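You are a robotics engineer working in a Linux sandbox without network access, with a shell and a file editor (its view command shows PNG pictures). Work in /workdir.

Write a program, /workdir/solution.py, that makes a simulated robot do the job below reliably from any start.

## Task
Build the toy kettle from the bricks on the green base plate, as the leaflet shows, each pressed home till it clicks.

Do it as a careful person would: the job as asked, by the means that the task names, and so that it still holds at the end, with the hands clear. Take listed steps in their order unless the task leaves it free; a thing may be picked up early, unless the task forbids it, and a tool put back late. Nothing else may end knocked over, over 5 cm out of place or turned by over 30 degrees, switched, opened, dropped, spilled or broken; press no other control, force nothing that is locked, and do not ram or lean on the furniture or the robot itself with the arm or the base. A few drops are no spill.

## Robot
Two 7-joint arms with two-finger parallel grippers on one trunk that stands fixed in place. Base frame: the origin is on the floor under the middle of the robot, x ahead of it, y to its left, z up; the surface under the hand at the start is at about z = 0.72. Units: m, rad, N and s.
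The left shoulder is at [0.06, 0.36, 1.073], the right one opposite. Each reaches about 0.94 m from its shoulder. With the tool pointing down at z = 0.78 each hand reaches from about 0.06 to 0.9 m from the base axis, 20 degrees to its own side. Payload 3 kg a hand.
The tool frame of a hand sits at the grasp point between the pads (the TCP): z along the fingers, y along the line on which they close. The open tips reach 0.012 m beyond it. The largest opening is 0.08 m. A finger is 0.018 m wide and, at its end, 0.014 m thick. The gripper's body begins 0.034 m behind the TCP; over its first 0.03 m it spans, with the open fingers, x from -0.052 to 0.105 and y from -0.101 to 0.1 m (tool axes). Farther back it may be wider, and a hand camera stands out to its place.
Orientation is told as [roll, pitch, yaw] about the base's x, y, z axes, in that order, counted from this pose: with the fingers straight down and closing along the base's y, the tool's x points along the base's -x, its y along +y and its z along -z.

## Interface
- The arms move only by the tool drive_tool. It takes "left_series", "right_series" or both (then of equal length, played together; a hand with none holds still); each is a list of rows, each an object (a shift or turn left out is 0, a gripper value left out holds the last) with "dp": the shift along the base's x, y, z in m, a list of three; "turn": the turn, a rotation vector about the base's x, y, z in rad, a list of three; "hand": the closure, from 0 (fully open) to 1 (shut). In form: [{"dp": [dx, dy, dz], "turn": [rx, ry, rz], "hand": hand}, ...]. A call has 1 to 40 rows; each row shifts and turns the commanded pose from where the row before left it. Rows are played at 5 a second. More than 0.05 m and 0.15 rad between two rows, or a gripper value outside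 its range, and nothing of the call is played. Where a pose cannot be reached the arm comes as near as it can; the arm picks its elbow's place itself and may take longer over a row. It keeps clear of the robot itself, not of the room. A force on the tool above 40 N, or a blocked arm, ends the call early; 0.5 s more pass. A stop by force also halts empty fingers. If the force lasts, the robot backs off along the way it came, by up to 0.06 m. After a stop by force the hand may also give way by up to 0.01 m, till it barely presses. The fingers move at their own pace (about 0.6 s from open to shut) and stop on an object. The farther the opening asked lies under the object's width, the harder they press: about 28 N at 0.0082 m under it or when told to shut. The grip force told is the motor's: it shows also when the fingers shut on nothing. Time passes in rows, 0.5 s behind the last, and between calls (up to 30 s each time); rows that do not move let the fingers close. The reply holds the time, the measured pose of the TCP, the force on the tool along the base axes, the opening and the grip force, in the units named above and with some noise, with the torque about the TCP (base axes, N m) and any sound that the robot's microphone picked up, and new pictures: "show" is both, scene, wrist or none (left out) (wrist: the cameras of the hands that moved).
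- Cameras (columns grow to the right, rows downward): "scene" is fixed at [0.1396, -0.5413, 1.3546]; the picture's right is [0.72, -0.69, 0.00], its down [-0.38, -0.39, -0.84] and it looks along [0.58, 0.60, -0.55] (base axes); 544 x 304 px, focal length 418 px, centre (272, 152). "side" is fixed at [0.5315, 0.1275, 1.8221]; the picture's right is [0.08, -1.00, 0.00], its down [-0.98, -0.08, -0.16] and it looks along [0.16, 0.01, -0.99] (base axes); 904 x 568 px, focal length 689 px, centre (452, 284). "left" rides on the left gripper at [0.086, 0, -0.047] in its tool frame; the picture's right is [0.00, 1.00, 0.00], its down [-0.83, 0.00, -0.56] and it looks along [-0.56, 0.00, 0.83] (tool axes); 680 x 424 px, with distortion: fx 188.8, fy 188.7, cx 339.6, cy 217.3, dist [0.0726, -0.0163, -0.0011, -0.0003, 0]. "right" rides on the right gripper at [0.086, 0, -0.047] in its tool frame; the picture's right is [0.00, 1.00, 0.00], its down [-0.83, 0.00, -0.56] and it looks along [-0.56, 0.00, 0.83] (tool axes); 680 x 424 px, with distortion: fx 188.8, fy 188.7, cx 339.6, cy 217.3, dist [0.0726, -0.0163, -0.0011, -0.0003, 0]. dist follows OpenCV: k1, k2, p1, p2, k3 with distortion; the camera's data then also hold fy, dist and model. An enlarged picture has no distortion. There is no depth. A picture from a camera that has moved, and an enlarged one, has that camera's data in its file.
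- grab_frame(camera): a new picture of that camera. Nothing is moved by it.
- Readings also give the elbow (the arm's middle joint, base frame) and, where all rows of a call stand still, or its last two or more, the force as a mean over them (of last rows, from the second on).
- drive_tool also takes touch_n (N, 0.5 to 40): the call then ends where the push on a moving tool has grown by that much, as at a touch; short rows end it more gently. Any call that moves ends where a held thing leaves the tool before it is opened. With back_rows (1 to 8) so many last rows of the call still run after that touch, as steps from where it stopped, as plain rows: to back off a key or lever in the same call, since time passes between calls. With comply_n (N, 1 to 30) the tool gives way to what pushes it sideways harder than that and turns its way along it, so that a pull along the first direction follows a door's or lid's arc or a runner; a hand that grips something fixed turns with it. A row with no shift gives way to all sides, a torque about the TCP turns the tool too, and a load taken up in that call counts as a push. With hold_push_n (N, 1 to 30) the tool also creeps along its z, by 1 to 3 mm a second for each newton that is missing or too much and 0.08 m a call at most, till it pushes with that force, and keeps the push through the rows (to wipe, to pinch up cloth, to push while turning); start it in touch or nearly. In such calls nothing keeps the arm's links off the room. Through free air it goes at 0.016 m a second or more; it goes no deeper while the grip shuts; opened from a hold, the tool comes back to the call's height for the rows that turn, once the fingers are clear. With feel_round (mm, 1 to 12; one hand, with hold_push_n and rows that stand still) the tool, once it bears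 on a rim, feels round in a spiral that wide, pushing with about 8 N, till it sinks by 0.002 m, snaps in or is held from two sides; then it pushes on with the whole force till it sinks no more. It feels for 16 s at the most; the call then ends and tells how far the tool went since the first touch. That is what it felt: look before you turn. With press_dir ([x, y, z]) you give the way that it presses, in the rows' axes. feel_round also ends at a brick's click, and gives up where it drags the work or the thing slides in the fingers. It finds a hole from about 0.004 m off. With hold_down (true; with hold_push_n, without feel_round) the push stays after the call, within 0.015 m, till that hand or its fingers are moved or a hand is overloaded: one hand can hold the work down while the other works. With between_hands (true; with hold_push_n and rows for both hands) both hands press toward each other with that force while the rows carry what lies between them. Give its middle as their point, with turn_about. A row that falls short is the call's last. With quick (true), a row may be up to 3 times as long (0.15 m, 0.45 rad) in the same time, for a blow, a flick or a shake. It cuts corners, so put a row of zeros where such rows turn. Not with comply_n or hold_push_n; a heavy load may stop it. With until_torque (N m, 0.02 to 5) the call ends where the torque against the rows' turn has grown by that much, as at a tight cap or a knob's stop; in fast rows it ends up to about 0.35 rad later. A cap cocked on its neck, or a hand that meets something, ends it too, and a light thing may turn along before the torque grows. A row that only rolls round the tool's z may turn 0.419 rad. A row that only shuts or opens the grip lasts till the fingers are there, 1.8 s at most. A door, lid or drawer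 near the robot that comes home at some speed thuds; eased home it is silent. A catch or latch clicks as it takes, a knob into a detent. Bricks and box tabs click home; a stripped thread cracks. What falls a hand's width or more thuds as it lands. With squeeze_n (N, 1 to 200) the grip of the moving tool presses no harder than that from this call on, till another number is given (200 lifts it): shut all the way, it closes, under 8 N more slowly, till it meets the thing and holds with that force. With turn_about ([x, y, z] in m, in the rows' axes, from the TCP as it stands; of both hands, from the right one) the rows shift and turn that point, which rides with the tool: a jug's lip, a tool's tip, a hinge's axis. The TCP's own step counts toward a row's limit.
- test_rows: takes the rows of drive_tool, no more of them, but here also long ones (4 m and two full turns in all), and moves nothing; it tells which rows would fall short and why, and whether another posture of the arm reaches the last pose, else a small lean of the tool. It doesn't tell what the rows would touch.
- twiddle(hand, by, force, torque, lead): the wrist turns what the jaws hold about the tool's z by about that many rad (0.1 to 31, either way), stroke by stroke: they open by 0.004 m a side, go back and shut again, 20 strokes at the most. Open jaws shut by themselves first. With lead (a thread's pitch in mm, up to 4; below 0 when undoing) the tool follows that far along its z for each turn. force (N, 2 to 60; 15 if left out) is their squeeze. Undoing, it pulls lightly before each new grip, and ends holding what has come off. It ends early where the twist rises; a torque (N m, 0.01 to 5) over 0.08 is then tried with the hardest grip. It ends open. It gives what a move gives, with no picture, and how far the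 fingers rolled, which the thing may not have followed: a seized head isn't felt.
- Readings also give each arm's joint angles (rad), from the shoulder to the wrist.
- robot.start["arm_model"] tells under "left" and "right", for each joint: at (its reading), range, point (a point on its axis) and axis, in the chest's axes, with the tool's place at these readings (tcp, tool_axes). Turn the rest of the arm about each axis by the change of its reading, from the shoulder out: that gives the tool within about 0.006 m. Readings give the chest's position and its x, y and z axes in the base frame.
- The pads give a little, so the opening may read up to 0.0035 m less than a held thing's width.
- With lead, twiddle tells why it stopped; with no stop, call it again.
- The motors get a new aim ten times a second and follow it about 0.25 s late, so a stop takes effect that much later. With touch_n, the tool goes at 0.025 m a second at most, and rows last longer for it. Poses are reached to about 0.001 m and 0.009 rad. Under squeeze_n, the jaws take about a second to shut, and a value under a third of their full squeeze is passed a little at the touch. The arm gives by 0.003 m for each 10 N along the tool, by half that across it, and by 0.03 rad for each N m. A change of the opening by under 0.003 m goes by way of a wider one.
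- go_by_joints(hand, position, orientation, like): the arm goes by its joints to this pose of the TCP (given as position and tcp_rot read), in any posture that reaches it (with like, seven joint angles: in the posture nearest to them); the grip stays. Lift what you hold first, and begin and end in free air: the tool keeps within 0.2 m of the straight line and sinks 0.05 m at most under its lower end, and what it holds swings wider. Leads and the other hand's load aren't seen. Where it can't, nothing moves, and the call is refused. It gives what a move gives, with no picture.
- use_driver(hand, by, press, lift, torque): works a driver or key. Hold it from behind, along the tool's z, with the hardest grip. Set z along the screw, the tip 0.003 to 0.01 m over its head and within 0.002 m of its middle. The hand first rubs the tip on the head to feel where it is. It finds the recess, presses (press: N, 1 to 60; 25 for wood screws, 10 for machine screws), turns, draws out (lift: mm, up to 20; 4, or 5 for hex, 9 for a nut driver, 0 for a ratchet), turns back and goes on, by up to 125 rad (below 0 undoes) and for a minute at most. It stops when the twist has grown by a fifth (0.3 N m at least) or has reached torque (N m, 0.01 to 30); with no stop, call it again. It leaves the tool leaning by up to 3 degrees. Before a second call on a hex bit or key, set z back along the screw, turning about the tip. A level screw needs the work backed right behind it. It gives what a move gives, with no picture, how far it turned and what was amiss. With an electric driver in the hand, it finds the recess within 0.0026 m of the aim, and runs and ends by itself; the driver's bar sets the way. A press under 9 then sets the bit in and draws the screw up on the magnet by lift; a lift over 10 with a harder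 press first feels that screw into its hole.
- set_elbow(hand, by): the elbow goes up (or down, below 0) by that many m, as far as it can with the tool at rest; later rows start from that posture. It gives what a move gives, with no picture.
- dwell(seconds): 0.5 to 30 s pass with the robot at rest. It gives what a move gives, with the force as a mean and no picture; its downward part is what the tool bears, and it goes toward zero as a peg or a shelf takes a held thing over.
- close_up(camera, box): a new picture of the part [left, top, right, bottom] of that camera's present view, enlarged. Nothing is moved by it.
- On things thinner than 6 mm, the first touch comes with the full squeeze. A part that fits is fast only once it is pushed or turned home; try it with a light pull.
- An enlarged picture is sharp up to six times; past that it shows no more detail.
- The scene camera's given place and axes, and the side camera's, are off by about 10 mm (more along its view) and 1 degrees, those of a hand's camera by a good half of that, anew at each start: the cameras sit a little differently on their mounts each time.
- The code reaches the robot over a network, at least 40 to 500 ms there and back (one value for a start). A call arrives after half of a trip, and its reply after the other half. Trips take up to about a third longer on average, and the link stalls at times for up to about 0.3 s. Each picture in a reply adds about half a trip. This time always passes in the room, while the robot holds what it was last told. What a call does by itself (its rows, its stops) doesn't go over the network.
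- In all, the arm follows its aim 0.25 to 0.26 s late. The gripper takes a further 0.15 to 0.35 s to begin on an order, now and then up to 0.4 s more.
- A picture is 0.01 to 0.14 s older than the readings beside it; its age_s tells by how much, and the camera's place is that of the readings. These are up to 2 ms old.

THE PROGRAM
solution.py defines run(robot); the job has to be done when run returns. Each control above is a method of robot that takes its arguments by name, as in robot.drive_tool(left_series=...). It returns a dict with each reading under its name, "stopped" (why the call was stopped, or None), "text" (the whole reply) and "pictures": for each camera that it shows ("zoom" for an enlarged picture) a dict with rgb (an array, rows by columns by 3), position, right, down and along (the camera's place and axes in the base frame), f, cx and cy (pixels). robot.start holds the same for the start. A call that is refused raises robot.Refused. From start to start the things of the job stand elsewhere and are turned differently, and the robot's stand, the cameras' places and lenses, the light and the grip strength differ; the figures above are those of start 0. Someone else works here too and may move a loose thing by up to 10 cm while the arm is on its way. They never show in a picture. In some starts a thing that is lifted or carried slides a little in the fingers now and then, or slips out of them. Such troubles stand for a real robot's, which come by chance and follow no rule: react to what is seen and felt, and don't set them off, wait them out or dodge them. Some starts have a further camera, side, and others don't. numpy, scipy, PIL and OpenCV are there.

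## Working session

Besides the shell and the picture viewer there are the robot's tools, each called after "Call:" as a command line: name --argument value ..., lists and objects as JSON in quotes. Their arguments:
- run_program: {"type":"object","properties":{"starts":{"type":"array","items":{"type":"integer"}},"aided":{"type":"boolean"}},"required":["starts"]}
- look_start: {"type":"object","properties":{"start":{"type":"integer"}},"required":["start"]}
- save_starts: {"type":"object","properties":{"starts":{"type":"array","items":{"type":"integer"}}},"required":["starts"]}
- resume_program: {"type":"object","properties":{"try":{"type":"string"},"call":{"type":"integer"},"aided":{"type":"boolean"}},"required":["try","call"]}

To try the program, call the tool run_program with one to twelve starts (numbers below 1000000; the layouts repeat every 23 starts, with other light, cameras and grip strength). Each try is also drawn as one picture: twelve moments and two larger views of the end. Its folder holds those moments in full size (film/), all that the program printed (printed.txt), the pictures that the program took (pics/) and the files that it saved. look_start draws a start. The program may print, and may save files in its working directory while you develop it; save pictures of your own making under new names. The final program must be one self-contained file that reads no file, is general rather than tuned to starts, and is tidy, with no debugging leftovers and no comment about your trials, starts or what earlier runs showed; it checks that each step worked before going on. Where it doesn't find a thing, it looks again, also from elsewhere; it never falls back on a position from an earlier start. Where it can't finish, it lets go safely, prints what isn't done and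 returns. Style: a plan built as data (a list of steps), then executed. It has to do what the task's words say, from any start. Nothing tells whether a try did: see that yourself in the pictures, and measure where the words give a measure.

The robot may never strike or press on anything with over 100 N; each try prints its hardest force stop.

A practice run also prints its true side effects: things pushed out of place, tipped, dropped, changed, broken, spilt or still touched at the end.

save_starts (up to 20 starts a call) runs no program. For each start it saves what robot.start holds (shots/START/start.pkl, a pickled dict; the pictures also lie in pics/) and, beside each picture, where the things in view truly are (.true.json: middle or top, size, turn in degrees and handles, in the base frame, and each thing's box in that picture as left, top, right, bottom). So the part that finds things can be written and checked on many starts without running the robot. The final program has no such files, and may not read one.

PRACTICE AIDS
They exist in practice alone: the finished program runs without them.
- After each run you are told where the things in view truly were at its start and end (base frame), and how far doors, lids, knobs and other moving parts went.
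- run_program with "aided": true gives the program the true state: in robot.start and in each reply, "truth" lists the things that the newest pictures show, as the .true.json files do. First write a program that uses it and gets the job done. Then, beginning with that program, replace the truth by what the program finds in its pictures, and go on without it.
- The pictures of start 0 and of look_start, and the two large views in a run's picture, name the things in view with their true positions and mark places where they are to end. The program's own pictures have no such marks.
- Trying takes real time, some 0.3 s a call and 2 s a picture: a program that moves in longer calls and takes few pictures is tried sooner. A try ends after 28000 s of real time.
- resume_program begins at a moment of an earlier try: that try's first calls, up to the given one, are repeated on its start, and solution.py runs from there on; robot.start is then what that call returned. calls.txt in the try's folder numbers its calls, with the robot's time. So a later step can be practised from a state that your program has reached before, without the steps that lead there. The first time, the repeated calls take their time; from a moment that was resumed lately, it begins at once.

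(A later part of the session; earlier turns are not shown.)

```bash
cd /workdir && wc -l src/*.py && cat build.sh && cat src/a_head.py && cat src/e_planning.py
```

```text
    19 src/a_head.py
   245 src/b_shapes.py
   215 src/c_vision.py
   324 src/d_finding.py
   481 src/e_planning.py
   202 src/f_hand.py
   541 src/g_job.py
  2027 total
#!/bin/bash
# ./build.sh [final | RUN CALL]
cd /workdir; cat src/*.py > solution.py
[ "$1" = final ] || cat dev_tail.py >> solution.py
if [ -n "$2" ]; then python - "$1" "$2" <<'P'
import sys,glob,pickle,base64
d=sorted(glob.glob(f'runs/*{sys.argv[1]}*'))[-1]; n=int(sys.argv[2]); st=pickle.load(open(d+'/states.pkl','rb'))[n]
s=open('solution.py').read().replace('#RESUME','_RESUME=%r'%base64.b64encode(pickle.dumps((n,st))).decode())
open('solution.py','w').write(s); print(d,n,'step',st['step'])
P
fi
python -c "import ast;ast.parse(open('/workdir/solution.py').read())"
"""Build the toy kettle of the leaflet on the green base plate.

The hand cameras find the parts by fitting their known shapes to the pictures. Parts
that the building hand cannot take as they lie are first laid within its reach. Each
part is then set on its studs, felt into them and pressed until it clicks.
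"""
from collections import Counter
from contextlib import suppress
from dataclasses import dataclass, field, replace
from functools import cache, reduce
from itertools import islice, product

import cv2
import numpy as np
from scipy.ndimage import gaussian_filter1d
from scipy.optimize import least_squares
from scipy.spatial import ConvexHull, cKDTree
from scipy.spatial.transform import Rotation

# ---------------------------------------------------------------------------- the gripper and its reach

DOWN = np.diag([-1.0, 1.0, -1.0])
TIP, PAD, FINGER, WIDEST = 0.0124, 0.0092, 0.015, 0.08
UPPER_ARM, FOREARM, FOREARM_KINK, WRIST_OFFSET, FLANGE = 0.3266, 0.3928, 0.211, 0.088, 0.207
ROLL_MIDDLE, ROLL_RANGE, LEAST_BEND = np.radians(-45), np.radians(152), -0.4
ELBOW_ROOM = 0.16       # how far a wrist may go sideways beyond its shoulder before the forearm meets the room
HAND_BOXES = np.array([((-0.020, -0.102, -0.046), (0.020, 0.102, -0.034)),
                       ((-0.031, -0.104, -0.100), (0.031, 0.104, -0.044)),
                       ((-0.054, -0.030, -0.095), (0.000, 0.030, -0.044)),
                       ((0.000, -0.018, -0.095), (0.112, 0.018, -0.038)),
                       ((-0.055, -0.055, -0.300), (0.055, 0.055, -0.095))])


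def tool_pose(position, yaw, pitch=0.0, roll=0.0):
    """The camera looks along the yaw; a pitch points the fingers back, under the camera."""
    return frame(position, rot_z(yaw) @ rot([0, pitch, 0]) @ rot([roll, 0, 0]) @ DOWN)


def finger_boxes(opening):
    inner = opening / 2
    boxes = np.array([((-PAD, inner, -0.008), (PAD, inner + FINGER, TIP)),
                      ((-0.010, inner, -0.016), (0.010, inner + 0.020, -0.008)),
                      ((-0.011, inner, -0.034), (0.011, inner + 0.026, -0.016))])
    return np.vstack([boxes, np.sort(boxes * [1, -1, 1], axis=1)])


def box_gap(pose, boxes, points):
    """The least distance, up to 0.05 m, between some points and boxes given by two corners."""
    local = apply(inverse(pose), points)
    local = local[np.all((local > boxes.min(axis=(0, 1)) - 0.05) & (local < boxes.max(axis=(0, 1)) + 0.05), axis=1)]
    outside = np.maximum(np.maximum(boxes[:, 0] - local[:, None], local[:, None] - boxes[:, 1]), 0)
    return np.sqrt(np.min(np.sum(outside ** 2, axis=2), initial=0.05 ** 2))


def gripper_gap(tool, opening, points):
    return box_gap(tool, np.vstack([finger_boxes(opening), HAND_BOXES]), points)


def lowest(pose, boxes):
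    up = pose[2, :3]
    return pose[2, 3] + np.minimum(boxes[:, 0] * up, boxes[:, 1] * up).sum(axis=1).min()


def swing_and_yaw(tool):
    axis = np.cross(-UP, tool[:3, 2])
    swing = unit(axis) * np.arcsin(min(np.linalg.norm(axis), 1.0))
    return swing, heading(rot(-swing) @ tool[:3, :3] @ DOWN)


@dataclass(eq=False)
class Arm:
    side: str
    shoulder: np.ndarray

    @property
    def sign(self):
        return 1 if self.side == "left" else -1

    def outward(self, point):
        return unit((point - self.shoulder) * [1, 1, 0])

    def posture(self, tool):
        """The reach that is left over at a pose, and the wrist's roll from the middle of its range."""
        fingers = tool[:3, 2]
        flange = tool[:3, 3] - FLANGE * fingers - self.shoulder
        across = flange - flange @ fingers * fingers
        spare = UPPER_ARM + FOREARM - np.hypot(flange @ fingers, np.linalg.norm(across) - WRIST_OFFSET)
        roll = np.arctan2(across @ tool[:3, 1], across @ tool[:3, 0]) + np.pi
        return spare, wrap(self.sign * roll - ROLL_MIDDLE)

    def elbow_lean(self, tool, elbow):
        """How far the elbow would lean away from the trunk with the tool upright and its roll in the middle."""
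        line = unit(tool[:3, 3] - FLANGE * tool[:3, 2] - self.shoulder)
        left = unit(np.cross(UP, line))
        lean = np.arctan2(self.sign * (elbow - self.shoulder) @ left, (elbow - self.shoulder) @ np.cross(line, left))
        return lean + 0.11 * self.posture(tool)[1] + 0.7 * self.sign * tool[:3, 2] @ left

    def bend(self, tool):
        """How far the wrist bends the fingers down from the forearm's line, with the elbow up."""
        fingers = tool[:3, 2]
        flange = tool[:3, 3] - FLANGE * fingers - self.shoulder
        wrist = flange - WRIST_OFFSET * unit(flange - flange @ fingers * fingers)
        span = np.linalg.norm(wrist)
        corner = np.arccos(min((FOREARM ** 2 + span ** 2 - UPPER_ARM ** 2) / (2 * FOREARM * span), 1.0))
        forearm = np.arcsin(wrist[2] / span) - corner - FOREARM_KINK
        return forearm + np.pi / 2 - np.arctan2(fingers @ unit(wrist * [1, 1, 0]), -fingers[2])

    def sideways(self, tool):
        """How far the wrist is out beyond the shoulder; a steep outward tilt swings the elbow out further."""
        tilt = -self.sign * tool[1, 2]
        return self.sign * (tool[1, 3] - self.shoulder[1]) + FLANGE * tilt + 0.45 * max(tilt - 0.3, 0.0)

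    def reaches(self, tool, spare=0.006):
        left_over, roll = self.posture(tool)
        return (left_over > spare and abs(roll) < ROLL_RANGE and self.sideways(tool) < ELBOW_ROOM
                and (tool[2, 2] < -0.99 or self.bend(tool) > LEAST_BEND))

    def between(self, start, goal, stride, turn):
        """Poses on the straight way to a goal, turning the way round that the wrist allows."""
        (swing, yaw), (goal_swing, goal_yaw) = swing_and_yaw(start), swing_and_yaw(goal)
        first, last = self.outward(start[:3, 3]), self.outward(goal[:3, 3])
        rolled = self.sign * (self.posture(goal)[1] - self.posture(start)[1]) + np.arcsin(np.cross(first, last)[2])
        spin = rolled + wrap(goal_yaw - yaw - rolled)
        shift = goal[:3, 3] - start[:3, 3]
        count = max(np.linalg.norm(shift) / stride, (abs(spin) + np.linalg.norm(goal_swing - swing)) / turn)
        shares = np.linspace(0, 1, max(int(np.ceil(count - 1e-6)), 1) + 1)[1:]
        return [frame(start[:3, 3] + s * shift, rot(swing + s * (goal_swing - swing)) @ rot_z(yaw + s * spin) @ DOWN)
                for s in shares]


# ---------------------------------------------------------------------------- planning

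SIDE_ROOM = 0.005
HAND_ROOM = 0.16
BUILDING_SPARE = 0.016
EASY_SPARE = 0.028
DEEPEST_GRIP = 0.034
RELEASE_PITCHES = np.radians(np.arange(-46, 77, 2))


class Setback(Exception):
    """Something went other than planned; the step may be tried again."""


@dataclass(frozen=True, eq=False)
class Grip:
    """A way to take a part: the tool's pose in the part's frame before and after the fingers close."""
    before: np.ndarray
    after: np.ndarray
    width: float
    opening: float
    cost: float = 0.0


def leaflet_points(pose, above=0.0):
    """Points on the leaflet's sheet and on the sides of its stand."""
    across, up = np.linspace(-0.5, 0.5, 43) * LEAFLET_WIDTH, np.arange(above, LEAFLET_LENGTH + 0.005, 0.01)
    sheet = [[x, 0, 0] + v * LEAFLET_RISE for x, v in product(across, up)]
    sides = [[x, y, v * LEAFLET_RISE[2]] for x, v in product(across[[0, -1]], up)
             for y in np.arange(v * LEAFLET_RISE[1], LEAFLET_DEPTH, 0.012)]
    return apply(pose, np.vstack([sheet, sides]))


@cache
def carrying_grips(shape, face=UPRIGHT, stray=False):
    """The ways to take a part that lies on some face only to lay it elsewhere, the plainest first."""
    lying, size = shape.lying(face)
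    half, height = size[:2] / 2, size[2]
    long, thin = max(half) > 2 * PITCH, height < 0.012
    pitches = (-46, -26, -20) * (face != UPRIGHT) + (-12, 0, 12, 20, 28, 36, 44)
    skews = (0,) if long or height > DEEPEST_GRIP else (0, -15, 15, -28, 28)
    rolls = (0,) if thin or height > DEEPEST_GRIP else (0, -10, 10, -18, 18)
    lifts = [lift for lift in (0, 0.002, 0.006, 0.01) if lift < height - 0.008] if stray else (0,)
    grips = []
    for quarter in range(4):
        along, width = half[quarter % 2], 2 * half[1 - quarter % 2]
        room = max(along - 0.006 - 0.006 * long, 0.0)
        slides = np.linspace(-room, room, 7 if long else 3 if room > 0.005 else 1)
        on_toe = shape.sloped and abs((shape.lies[face].T @ rot_z(quarter * np.pi / 2))[0, 1]) > 0.5
        for slide, pitch, skew, roll in product(slides, pitches, skews, rolls):
            tilts, turn = np.radians([pitch, roll]), np.radians(skew)
            extent = width * np.cos(turn) + 2 * along * abs(np.sin(turn)) + height * abs(np.sin(tilts[1]))
            opening = extent + 2 * SIDE_ROOM
            yaws = quarter * np.pi / 2 + np.array([turn, 0])
            poses = [tool_pose(rot_z(yaw) @ [slide, 0, 0], yaw, *tilts) for yaw in yaws]
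            if opening > WIDEST or (roll and skew) or (on_toe and (roll or face >= ON_STUDS)):
                continue
            tips = max(0.0015 if thin or on_toe or roll else 0.003, height - DEEPEST_GRIP + 0.004)
            rise = tips - lowest(poses[0], finger_boxes(opening))
            cost = abs(pitch) / 12 + abs(skew) / 9 + abs(roll) / 3 + 1.5 * abs(slide) / max(along, 0.01) + 2 * on_toe
            for lift in lifts[:2 if on_toe or roll else None]:
                before, after = (inverse(lying) @ shifted(pose, (rise + lift) * UP) for pose in poses)
                if box_gap(after, HAND_BOXES, shape.skin) > 0.002:
                    grips.append(Grip(before, after, width, opening, cost + 100 * lift))
    return sorted(grips, key=lambda grip: grip.cost)


def turns_left(shape, face):
    """How many quarter turns in the fingers it takes to right a part that lies on a face."""
    return np.array([0, 1 + shape.long, 1 + shape.long, 1, 1, 2, 2], float)[face]


@cache
def righting_pitch(shape, hold):
    """(cost, pitch) at which a tool with these axes in a part lets it go, so that it falls on a better face."""
    ups = np.array([tool_pose((0, 0, 0), 0, pitch)[2, :3] for pitch in RELEASE_PITCHES]) @ np.reshape(hold, (3, 3)).T
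    arms, rolled = shape.hull - shape.points[shape.types == BODY].mean(axis=0), ups
    for _ in range(150):
        pivots = arms[np.argmin(rolled @ arms.T, axis=1)]
        rolled = unit(rolled + 0.02 * unit(np.cross(rolled, np.cross(pivots, rolled))))
    faces = np.argmax(rolled @ shape.lies[:, 2].T, axis=1)
    askew, rests = (np.arccos(np.clip(np.sum(up * shape.lies[faces, 2], axis=1), -1, 1)) for up in (ups, rolled))
    steep = np.maximum(np.abs(RELEASE_PITCHES - 0.21) - 0.56, 0.0)
    costs = 15 * gaussian_filter1d(np.where(rests < 0.2, turns_left(shape, faces), 2.5), 3) + 6 * askew + 8 * steep
    return costs.min(), RELEASE_PITCHES[costs.argmin()]


def releases(part, hold, width):
    """(cost, pose over the origin) to let go a part that has the tool at hold: tilted to right it, or as it lies."""
    shape = part.shape
    options = [(15 * turns_left(shape, part.face), frame(axes=shape.lies[part.face]))]
    if part.face != UPRIGHT:
        cost, pitch = righting_pitch(shape, tuple(hold[:3, :3].round(3).flat))
        options.insert(0, (cost, tool_pose((0, 0, 0), 0, pitch) @ inverse(hold)))
    for cost, pose in options:
        posed, tool = Part(shape, pose), pose @ hold
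        bottom = posed.hull[:, 2].min()
        floor = min(bottom, lowest(tool, finger_boxes(width)), lowest(tool, HAND_BOXES) - 0.009)
        yield cost + 100 * (bottom - floor), shifted(pose, -np.r_[posed.centre[:2], floor])


@dataclass
class Table:
    """What is known of the table, and the plans that follow from it."""
    builder: Arm
    helper: Arm
    level: float = 0.72
    edge: float = None
    plate: np.ndarray = None
    leaflet: np.ndarray = None
    fixed: np.ndarray = field(default_factory=lambda: np.zeros((0, 3)))
    loose: list = field(default_factory=list)
    built: list = field(default_factory=list)
    doubted: list = field(default_factory=list)         # parts seen from afar that a close look did not bear out
    tried: Counter = field(default_factory=Counter)     # how often each grip has been used on a stray part
    extra_spare: float = 0.0

    @property
    def wanted(self):
        return [brick for brick in KETTLE if brick not in self.built]

    @property
    def missing(self):
        """The shapes of which fewer are known than are wanted."""
        return list(Counter(brick.shape for brick in self.wanted) - Counter(part.shape for part in self.loose))

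    @property
    def model(self):
        return [] if self.plate is None else model(self.plate, self.built)

    def forget_strays(self):
        self.loose = [part for part in self.loose if not part.stray]

    def obstacles(self, without=None, standing=None):
        parts = self.loose + (standing or self.model)
        return np.vstack([self.fixed, *(part.skin for part in parts if part is not without)])

    def free(self, arm, tool, opening, obstacles, gap=0.003):
        return (arm.reaches(tool) and lowest(tool, HAND_BOXES) > self.level + 0.008
                and gripper_gap(tool, opening, obstacles) > gap)

    def can_lay(self, arm, tool, width, obstacles):
        return (arm.reaches(tool, 0.015) and tool[:3, 2] @ arm.outward(tool[:3, 3]) > -0.05
                and arm.sideways(tool) < ELBOW_ROOM - 0.04 and arm.sign * tool[1, 2] > -0.55
                and self.free(arm, tool, width + 2 * SIDE_ROOM, obstacles, 0.008))

    def working_place(self):
        """Where the plate has to lie for the building hand to reach all that is still to be set."""
        def spare(plate):
            tools = (brick.on(plate).pose @ tool_pose([brick.grip, 0, brick.tips + TIP], 0) for brick in self.wanted)
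            return min((self.builder.posture(tool)[0] for tool in tools), default=1.0)

        place = self.plate
        if spare(place) < BUILDING_SPARE + self.extra_spare:
            while (spare(place) < EASY_SPARE + self.extra_spare + 0.004 * len(self.wanted) ** 0.5
                   and place[0, 3] > self.edge + 0.075):
                place = shifted(place, -0.004 * self.builder.outward(place[:3, 3]))
        return place if np.linalg.norm(place - self.plate) > 0.013 else self.plate

    def plate_way(self):
        """The plate at some places between where it lies and where it is needed."""
        shift = self.working_place()[:3, 3] - self.plate[:3, 3]
        shares = np.linspace(0, 1, int(np.linalg.norm(shift) / 0.015) + 2) if shift.any() else ()
        return [Part(BASE, shifted(self.plate, share * shift)) for share in shares]

    def building_grips(self, brick, plate):
        """The grips with which a brick can be set in its place."""
        place, shape = brick.on(plate).pose, brick.shape
        width = 2 * shape.half[1]
        slides = (0, -PITCH, PITCH) if shape.long else (0,)
        for slide, flipped in product(slides, (False, True)):
            tool = tool_pose([brick.grip + slide, 0, brick.tips + TIP], np.pi * (brick.turned != flipped))
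            if self.builder.reaches(place @ tool):
                yield Grip(tool, tool, width, width + 2 * SIDE_ROOM, flipped + 2 * bool(slide))

    def direct_pick(self, brick, parts, plate, gap=0.003):
        """The best (part, grip) by which the building hand takes one of these parts for a brick."""
        standing = model(plate, KETTLE[:KETTLE.index(brick)])
        options = []
        for part in (part for part in parts if part.shape is brick.shape and part.pose[2, 2] > 0.996):
            obstacles = self.obstacles(part, standing)
            for grip, turn in product(self.building_grips(brick, plate), range(part.shape.symmetry)):
                tool = frame(axes=rot_z(2 * np.pi * turn / part.shape.symmetry)) @ grip.before
                if self.free(self.builder, part.pose @ tool, grip.opening, obstacles, gap):
                    roll = self.builder.posture(part.pose @ tool)[1]
                    swing = angle_between(part.pose @ tool, brick.on(plate).pose @ grip.after)
                    cost = grip.cost + 0.1 * abs(roll) + part.stray * (swing - 1)
                    options.append((cost, part, replace(grip, before=tool)))
        return min(options, key=lambda option: option[0])[1:] if options else None

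    def awkward(self):
        """The (part, brick) pairs whose part has to be laid elsewhere before it can be used."""
        plate, way = self.working_place(), self.plate_way()
        unused, unserved = list(self.loose), []
        for brick in self.wanted:
            due = brick is self.wanted[0]
            clear = [part for part in unused if footprint_gap(part, way) > 0.008 and (due or not part.stray)]
            pick = self.direct_pick(brick, clear, plate, 0.003 if due else 0.0045)
            if pick:
                unused.remove(pick[0])
            else:
                unserved.append(brick)
        pairs = []
        for part in sorted(unused, key=lambda part: -part.centre[2] if part.stray else part.pose[0, 3]):
            brick = next((brick for brick in unserved if brick.shape is part.shape), None)
            if brick:
                unserved.remove(brick)
                pairs.append((part, brick))
        return pairs

    def places_for(self, part):
        """Free poses on the table for a part, the nearest and roomiest first."""
        others = [other for other in self.loose if other is not part] + [Part(BASE, self.plate), *self.plate_way()]
        points = np.vstack([self.fixed[self.fixed[:, 2] < self.level + 0.03], *(other.skin for other in others)])
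        nearest = cKDTree(points[:, :2])
        spots = np.array(list(product(self.edge + np.arange(0.024, 0.24, 0.012), np.arange(-0.3, 0.49, 0.015))))
        outline = part.shape.skin[part.shape.skin[:, 2] == 0][::2]
        places = []
        for yaw in np.arange(0, 2 * np.pi, np.radians(22.5)):
            rims = spots[:, None] + (outline @ rot_z(yaw).T)[:, :2]
            gaps = nearest.query(rims, distance_upper_bound=0.045)[0].min(axis=1)
            from_edge = rims[..., 0].min(axis=1) - self.edge
            fits = (gaps > 0.012) & (from_edge > 0.006)
            costs = (np.linalg.norm(spots - part.pose[:2, 3], axis=1) + 0.02 * abs(wrap(yaw - heading(part.pose)))
                     + 8 * np.maximum(0.032 - gaps, 0) + 4 * np.maximum(0.025 - from_edge, 0))
            places += [(cost, spot, yaw) for cost, spot in zip(costs[fits], spots[fits])]
        for _, spot, yaw in sorted(places, key=lambda place: place[0]):
            yield frame([*spot, self.level], rot_z(yaw))

    def next_relay(self):
        """(part, arm, grip, place) for the next part that has to be laid elsewhere and can be, or None."""
        awkward = self.awkward()
        for part, brick in awkward:
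            if relay := self.relay(part, brick):
                return part, *relay
        return next((self.clearing(part, brick) for part, brick in awkward if brick is self.wanted[0]), None)

    def clearing(self, part, brick):
        """(neighbour, arm, grip, place) to move a neighbour that keeps the hands from a part, or None."""
        distances = {other: np.linalg.norm(other.centre - part.centre) for other in self.loose if other is not part}
        near = sorted((other for other in distances if distances[other] < HAND_ROOM), key=distances.get)
        for count in range(1, len(near) + 1):
            if replace(self, loose=[other for other in self.loose if other not in near[:count]]).relay(part, brick):
                for other in near[:count][::-1]:
                    use = next(use for use in self.wanted if use.shape is other.shape)
                    if relay := self.relay(other, use, away_from=part):
                        return other, *relay
        return None

    def relay(self, part, brick, away_from=None):
        """(arm, grip, place) to lay a part where it serves for a brick, or at least nearer to that."""
        if part.stray:
            return self.rescue(part)
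        obstacles = self.obstacles(part)
        takes = []
        for arm in (self.builder, self.helper):
            grips = (grip for grip in carrying_grips(part.shape)
                     if self.free(arm, part.pose @ grip.before, grip.opening, obstacles))
            takes += [(arm, grip) for grip in islice(grips, 3)]
        takes.sort(key=lambda take: take[1].cost + 0.5 * (take[0] is self.helper))
        takes = [take for take in takes if take[1].cost < takes[0][1].cost + 2.6]
        plate = self.working_place()
        plain = [grip for grip in carrying_grips(part.shape) if grip.cost == 0]
        handy = any(arm is self.builder and grip.cost == 0 for arm, grip in takes)
        halfway = None
        for place in self.places_for(part) if takes else ():
            if (self.builder.posture(place @ plain[0].before)[0] < 0.02
                    or (away_from and np.linalg.norm(place[:3, 3] - away_from.centre) < HAND_ROOM + 0.01)):
                continue
            for arm, grip in takes:
                tool = place @ grip.after
                if self.can_lay(arm, tool, grip.width, obstacles):
                    laid = Part(part.shape, place)
                    after = replace(self, loose=[laid if other is part else other for other in self.loose])
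                    if after.direct_pick(brick, [laid], plate, 0.0048):
                        return arm, grip, place
                    retakes = (self.free(self.builder, place @ way.before, way.opening, obstacles, 0.008)
                               for way in plain)
                    if not (halfway or handy) and any(retakes):
                        halfway = arm, grip, place
                    break
        return halfway

    def rescue(self, part):
        """(arm, grip, place) to take a stray part from where it lies and stand it on the open table."""
        obstacles, up = self.obstacles(part), part.top_side
        takes = []
        for grip in carrying_grips(part.shape, part.face, True):
            tool = part.pose @ grip.before
            arms = [arm for arm in (self.builder, self.helper) if arm.reaches(tool)]
            if arms and tool[2, 2] < -0.6 and lowest(tool, finger_boxes(grip.opening)) > self.level and all(
                    self.free(arms[0], shifted(tool, step * up), grip.opening, obstacles, gap)
                    for step, gap in ((0, 0.001), (0.002, 0.002), (0.012, 0.002), (0.024, 0.002))):
                tight = 1 - ramp(gripper_gap(shifted(tool, 0.003 * up), grip.opening, obstacles), 0.002, 0.005)
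                effort = grip.cost + 2 * self.tried[grip] + 3 * tight
                takes += [(effort + cost + 0.5 * (arm is self.helper), arm, grip, pose)
                          for (cost, pose), arm in product(releases(part, grip.after, grip.width), arms)]
        places = [place for place in self.places_for(part) if place[0, 3] > self.edge + 0.05
                  and self.builder.posture(place @ tool_pose([0, 0, TIP], 0))[0] > 0.03] if takes else []
        places.sort(key=lambda place: part.face != UPRIGHT and abs(place[1, 3]) > 0.26)
        hopeless = set()
        for _, arm, grip, pose in sorted(takes, key=lambda take: take[0]):
            tool = pose @ grip.after
            if (arm, *tool[2, :2].round(2)) not in hopeless:
                hopeless.add((arm, *tool[2, :2].round(2)))
                for place in places:
                    if self.can_lay(arm, place @ tool, grip.width, obstacles):
                        return arm, grip, place @ pose
        return None

    def parking(self, arm, tool, held, opening):
        """The nearest place at which a held part can be laid down."""
        obstacles = self.obstacles()
        load, hold = Part(held.shape, tool @ held.pose), inverse(held.pose)
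        for (_, pose), place in product(releases(load, hold, opening), self.places_for(load)):
            if self.can_lay(arm, place @ pose @ hold, opening, obstacles):
                return place @ pose
        raise Setback(f"there is no room to lay the {held.shape.name} down")

    def sliding_touch(self, shift):
        """(tool pose, opening) with both fingertips on the model, from which it can be slid by a shift."""
        points = np.vstack([part.hull for part in self.model])
        obstacles = self.obstacles()
        options = []
        for x, y, yaw, opening in product(np.arange(-2, 3) * PITCH, np.arange(-4, 5) * PITCH / 2,
                                          (np.pi / 2, -np.pi / 2), (0.066, 0.034, 0.0)):
            tool = self.plate @ tool_pose([x, y, 0], yaw)
            local = apply(inverse(tool), points)
            tops = [points[(np.abs(local[:, 0]) < PAD - 0.002)
                           & (np.abs(side * local[:, 1] - (opening + FINGER) / 2) < FINGER / 2 - 0.002), 2]
                    for side in (1, -1)]
            heights = [top.max(initial=0.0) for top in tops]
            tool[2, 3] = heights[0] + TIP
            if (min(heights) > 0 and np.ptp(heights) < 0.001 and self.builder.reaches(shifted(tool, shift), 0.01)
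                    and self.builder.reaches(tool, 0.01)
                    and self.free(self.builder, shifted(tool, 0.004 * UP), opening, obstacles)):
                sideways = abs(np.cross(tool[:3, 3] - self.plate[:3, 3], unit(shift))[2])
                options.append((2 * sideways + np.hypot(x, y) - opening / 2, tool, opening))
        return min(options, key=lambda option: option[0])[1:] if options else None

    def route(self, arm, start, goal, opening, held=None):
        """Waypoints over everything to a goal, as low as that allows."""
        obstacles = self.obstacles()

        def clear(tool):
            load = tool @ held.pose if held else None
            return (arm.posture(tool)[0] > 0 and gripper_gap(tool, opening, obstacles) > 0.008
                    and (not held or box_gap(load, held.shape.box[None], obstacles) > 0.012))

        def underside(tool):
            low = lowest(tool, np.vstack([finger_boxes(opening), HAND_BOXES]))
            return min(low, lowest(tool @ held.pose, held.shape.box[None])) if held else low

        for height in self.level + np.arange(0.033, 0.35, 0.008):
            first, last = (shifted(tool, UP * max(height - underside(tool), 0)) for tool in (start, goal))
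            turn_last, turn_first = frame(last[:3, 3], first[:3, :3]), frame(first[:3, 3], last[:3, :3])
            drawn_in = shifted(turn_first, -0.08 * arm.outward(first[:3, 3]))
            for way in ([first, last], [first, turn_last, last], [first, turn_first, last], [first, drawn_in, last]):
                if all(arm.reaches(tool, 0) for tool in way[1:-1]) and all(
                        clear(tool) and underside(tool) > self.level + 0.03
                        for a, b in zip(way, way[1:]) for tool in [a, *arm.between(a, b, 0.012, 0.12)]):
                    return way + [goal]
        raise Setback("no free way for the hand")


def footprint_gap(part, others):
    """How far a part on the table stays from the ground that others cover."""
    return min((box_gap(other.pose, other.shape.box[None], part.skin) for other in others), default=1.0)
```

```bash
cd /workdir && cat src/f_hand.py
```

```text
# ---------------------------------------------------------------------------- moving

CAMERA_PLACE = np.array([0.0858, 0.0, -0.0473])
MOST_ROWS = 40
HOVER = 0.055
STIFFNESS = 1800.0
LIGHT_LOAD = 3.5
ROCKING = 0.025
PRESS_SLANT = 0.3       # the arm gives outward under a load, so a press aims inward by this slope
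PRESS_TILT = 0.00062    # and against the tilt that each newton causes
ENGAGED = 0.003         # how high a part stands that has found its studs but is not pressed home
ELBOW_LEAN, ELBOW_PLAY = -0.3, 0.17
ELBOW_SWING = np.array([-1.2, 0.0, 1.6, 0.0, -1.4, 0.0, 0.9])


class Link:
    """The robot with its newest readings and the number of clicks heard so far."""

    def __init__(self, robot):
        self.robot, self.reading, self.clicks = robot, robot.start, 0

    def call(self, control, **arguments):
        try:
            reply = control(**arguments)
        except self.robot.Refused as refusal:
            raise Setback(f"the robot refused: {refusal}") from refusal
        self.listen(reply)
        return reply

    def drive(self, **arguments):
        self.reading = self.call(self.robot.drive_tool, **arguments)
        return self.reading

    def go_by_joints(self, **arguments):
        self.reading = self.call(self.robot.go_by_joints, **arguments)

    def enlarge(self, camera, box):
        return self.call(self.robot.close_up, camera=camera, box=box)["pictures"]["zoom"]

    def listen(self, reply):
        self.clicks += sum(line.count("click") for line in reply["text"].splitlines() if "heard" in line)


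class Hand:
    """One arm in motion, with its fingers and its camera."""

    def __init__(self, link, side):
        self.link, self.side = link, side
        start = link.robot.start
        offset = [0.06, 0.36 if side == "left" else -0.36, 0.0]
        self.arm = Arm(side, start["chest position"] + offset @ np.array(start["chest axes"]))
        self.aim, self.drift = self.pose, np.zeros(6)
        self.lens = start["pictures"][side]
        self.camera_offset = self.lens["position"] - apply(self.pose, CAMERA_PLACE)
        self.mount = inverse(self.pose) @ self.view(self.lens, np.eye(4)).given
        self.seat = np.eye(4)
        self.held = None

    @property
    def pose(self):
        turn = Rotation.from_euler("xyz", self.link.reading[f"{self.side}_tcp_rot"])
        return frame(self.link.reading[f"{self.side}_position"], turn.as_matrix() @ DOWN)

    @property
    def opening(self):
        return self.link.reading[f"{self.side}_opening"]

    def play(self, poses, closure=None, **options):
        """Go through the poses, one to a row. Tells whether a touch or a force ended that early."""
        rows = []
        for pose in poses:
            step = difference(pose, self.aim) - self.drift
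            rows.append({"dp": step[:3].tolist(), "turn": step[3:].tolist()})
            self.aim, self.drift = pose, np.zeros(6)
        if closure is not None:
            rows[0]["hand"] = closure
        for first in range(0, len(rows), MOST_ROWS):
            stopped = self.link.drive(**{f"{self.side}_series": rows[first:first + MOST_ROWS]}, **options)["stopped"]
            if stopped:
                self.aim = self.pose
            if self.held and self.opening < 0.008:
                self.held = None
                raise Setback("the part slipped out of the fingers")
            if stopped:
                return True
        return False

    def follow(self, waypoints, opening=None):
        """Go through free air, with a halt at each waypoint.

        The arm lands up to a millimetre off by chance, so only a share of the error is made up in the next call.
        """
        poses = [self.aim]
        for waypoint in waypoints:
            if not np.allclose(waypoint, poses[-1], atol=1e-4):
                poses += self.arm.between(poses[-1], waypoint, 0.025 if self.held else 0.04, 0.12) + [waypoint]
        if self.play(poses[1:] + [poses[-1]], None if opening is None else 1 - opening / WIDEST):
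            raise Setback("the hand met something on its way")
        error = difference(self.pose, self.aim)
        if np.linalg.norm(error[:3]) > 0.006 or np.linalg.norm(error[3:]) > 0.025:
            self.aim = self.pose
            if self.play(self.arm.between(self.aim, poses[-1], 0.02, 0.1) + [poses[-1]] * 2) \
                    or np.linalg.norm(difference(self.pose, self.aim)[:3]) > 0.006:
                raise Setback("the arm does not get where it should")
        else:
            self.drift = error * (0.75 if len(poses) > 5 else 0.4)

    def lower(self, depth, force, stride=0.002, up=UP):
        """Go down until the tool meets a force."""
        return self.play(self.arm.between(self.aim, shifted(self.aim, -depth * up), stride, 0.1), touch_n=force)

    def press(self, force, gap, floor, wiggle=0.0):
        """Close a gap, press with a force until it clicks, and ease off. Returns the height reached over a floor.

        With a wiggle, the tool first circles that far round under a light load, so that the studs find their holes.
        A part that goes down without a click sits askew and is rocked.
        """
        outward, clicks = self.arm.outward(self.aim[:3, 3]), self.link.clicks
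        way = (-UP - PRESS_SLANT * outward) / STIFFNESS
        start, load = shifted(self.aim, -gap * UP), LIGHT_LOAD
        axes = rot(force * PRESS_TILT * np.cross(UP, outward)) @ start[:3, :3]
        deep = shifted(start, load * way)
        rows = self.arm.between(self.aim, start, 0.001, 0.1) + self.arm.between(start, deep, 0.0015, 0.1)
        if wiggle:
            radii = wiggle * np.r_[np.linspace(0.3, 1, 14), np.ones(3), 0.5]
            rows += [shifted(deep, rot_z(0.8 * row) @ [radius, 0, 0]) for row, radius in enumerate(radii)]
        for _ in range(6):
            goal = frame(deep[:3, 3] + 0.85 * (force - load) * way, axes)
            stopped = self.play(rows + self.arm.between(deep, goal, 0.002, 0.1) + [goal] * 2)
            deep, rows, load = goal, [], self.link.reading[f"{self.side}_force"][2]
            if stopped or self.link.clicks > clicks or load > force - 2:
                break
        reached = self.pose[:3, 3]
        if not stopped and self.link.clicks == clicks and reached[2] < floor + ENGAGED / 2:
            rocked = [frame(deep[:3, 3], rot(rot_z(0.7 * row) @ [ROCKING, 0, 0]) @ axes) for row in range(11)]
            stopped = self.play(rocked + [deep])
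        if not stopped:
            self.play(self.arm.between(deep, frame(reached, start[:3, :3]), 0.004, 0.1))
        return reached[2] - floor

    @property
    def elbow_error(self):
        return self.arm.elbow_lean(self.pose, np.array(self.link.reading[f"{self.side}_elbow"])) - ELBOW_LEAN

    @property
    def reaching_out(self):
        """Whether the upper arm leans forward enough for the elbow's lean to be well defined."""
        return self.link.reading[f"{self.side}_joint angles"][1] > 0.3

    def tuck_elbow(self):
        """Swing the elbow a little towards the trunk, so that it stays clear of the room."""
        reading, side = self.link.reading, self.side
        like = reading[f"{side}_joint angles"] - self.elbow_error * ELBOW_SWING
        with suppress(Setback):
            self.link.go_by_joints(hand=side, position=list(reading[f"{side}_position"]),
                                   orientation=list(reading[f"{side}_tcp_rot"]), like=like.tolist())
            self.aim, self.drift = self.pose, np.zeros(6)

    def rise(self, height):
        self.follow([shifted(self.aim, height * UP)])

    def set_fingers(self, opening):
        if opening:
            self.held = None
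        for _ in range(3):      # a stop by force halts the fingers half way
            if not self.play([self.aim] * 2, 1 - opening / WIDEST):
                return

    def let_go(self):
        self.set_fingers(min(self.opening + 2 * SIDE_ROOM, WIDEST))
        self.rise(HOVER)

    def view(self, picture, seat):
        return View({**picture, "position": picture["position"] - self.camera_offset}, seat)

    def look(self, points, margin=0.01):
        """A picture enlarged so that it just holds these points."""
        local = apply(inverse(self.pose @ self.mount @ self.seat), points)
        depth = np.maximum(local[:, 2:], 0.02)
        flat = np.clip(np.vstack([(local[:, :2] + side * margin) / depth for side in (1, -1)]), -1.5, 1.5)
        spread = np.sum(flat ** 2, axis=1, keepdims=True)
        k1, k2 = self.lens["dist"][:2]
        pixels = flat * (1 + k1 * spread + k2 * spread ** 2) * self.lens["f"] + [self.lens["cx"], self.lens["cy"]]
        size = np.array(self.lens["rgb"].shape[1::-1])
        half = size / 2 * np.clip(np.max(np.ptp(pixels, axis=0) / size), 1 / 6, 0.85)
        middle = np.clip((pixels.min(axis=0) + pixels.max(axis=0)) / 2, half, size - half)
        box = np.r_[middle - half, middle + half].round().astype(int).tolist()
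        view = self.view(self.link.enlarge(self.side, box), self.seat)
        view.tool = view.given @ inverse(self.mount)
        view.occluders = [(view.tool @ frame(box.mean(axis=0)), np.ptp(box, axis=0) / 2 + 0.0007)
                          for box in finger_boxes(self.opening)]
        return view

    def facing(self, point, distance, yaw, pitch=0.0, roll=0.0):
        """A pose from which the camera looks at a point, drawn in as far as the arm needs."""
        tool = tool_pose((0, 0, 0), yaw, pitch, roll)
        tool = shifted(tool, point - apply(tool @ self.mount, [0, 0, distance]))
        while self.arm.posture(tool)[0] < 0.04:
            tool = shifted(tool, -0.005 * self.arm.outward(tool[:3, 3]))
        return tool
```

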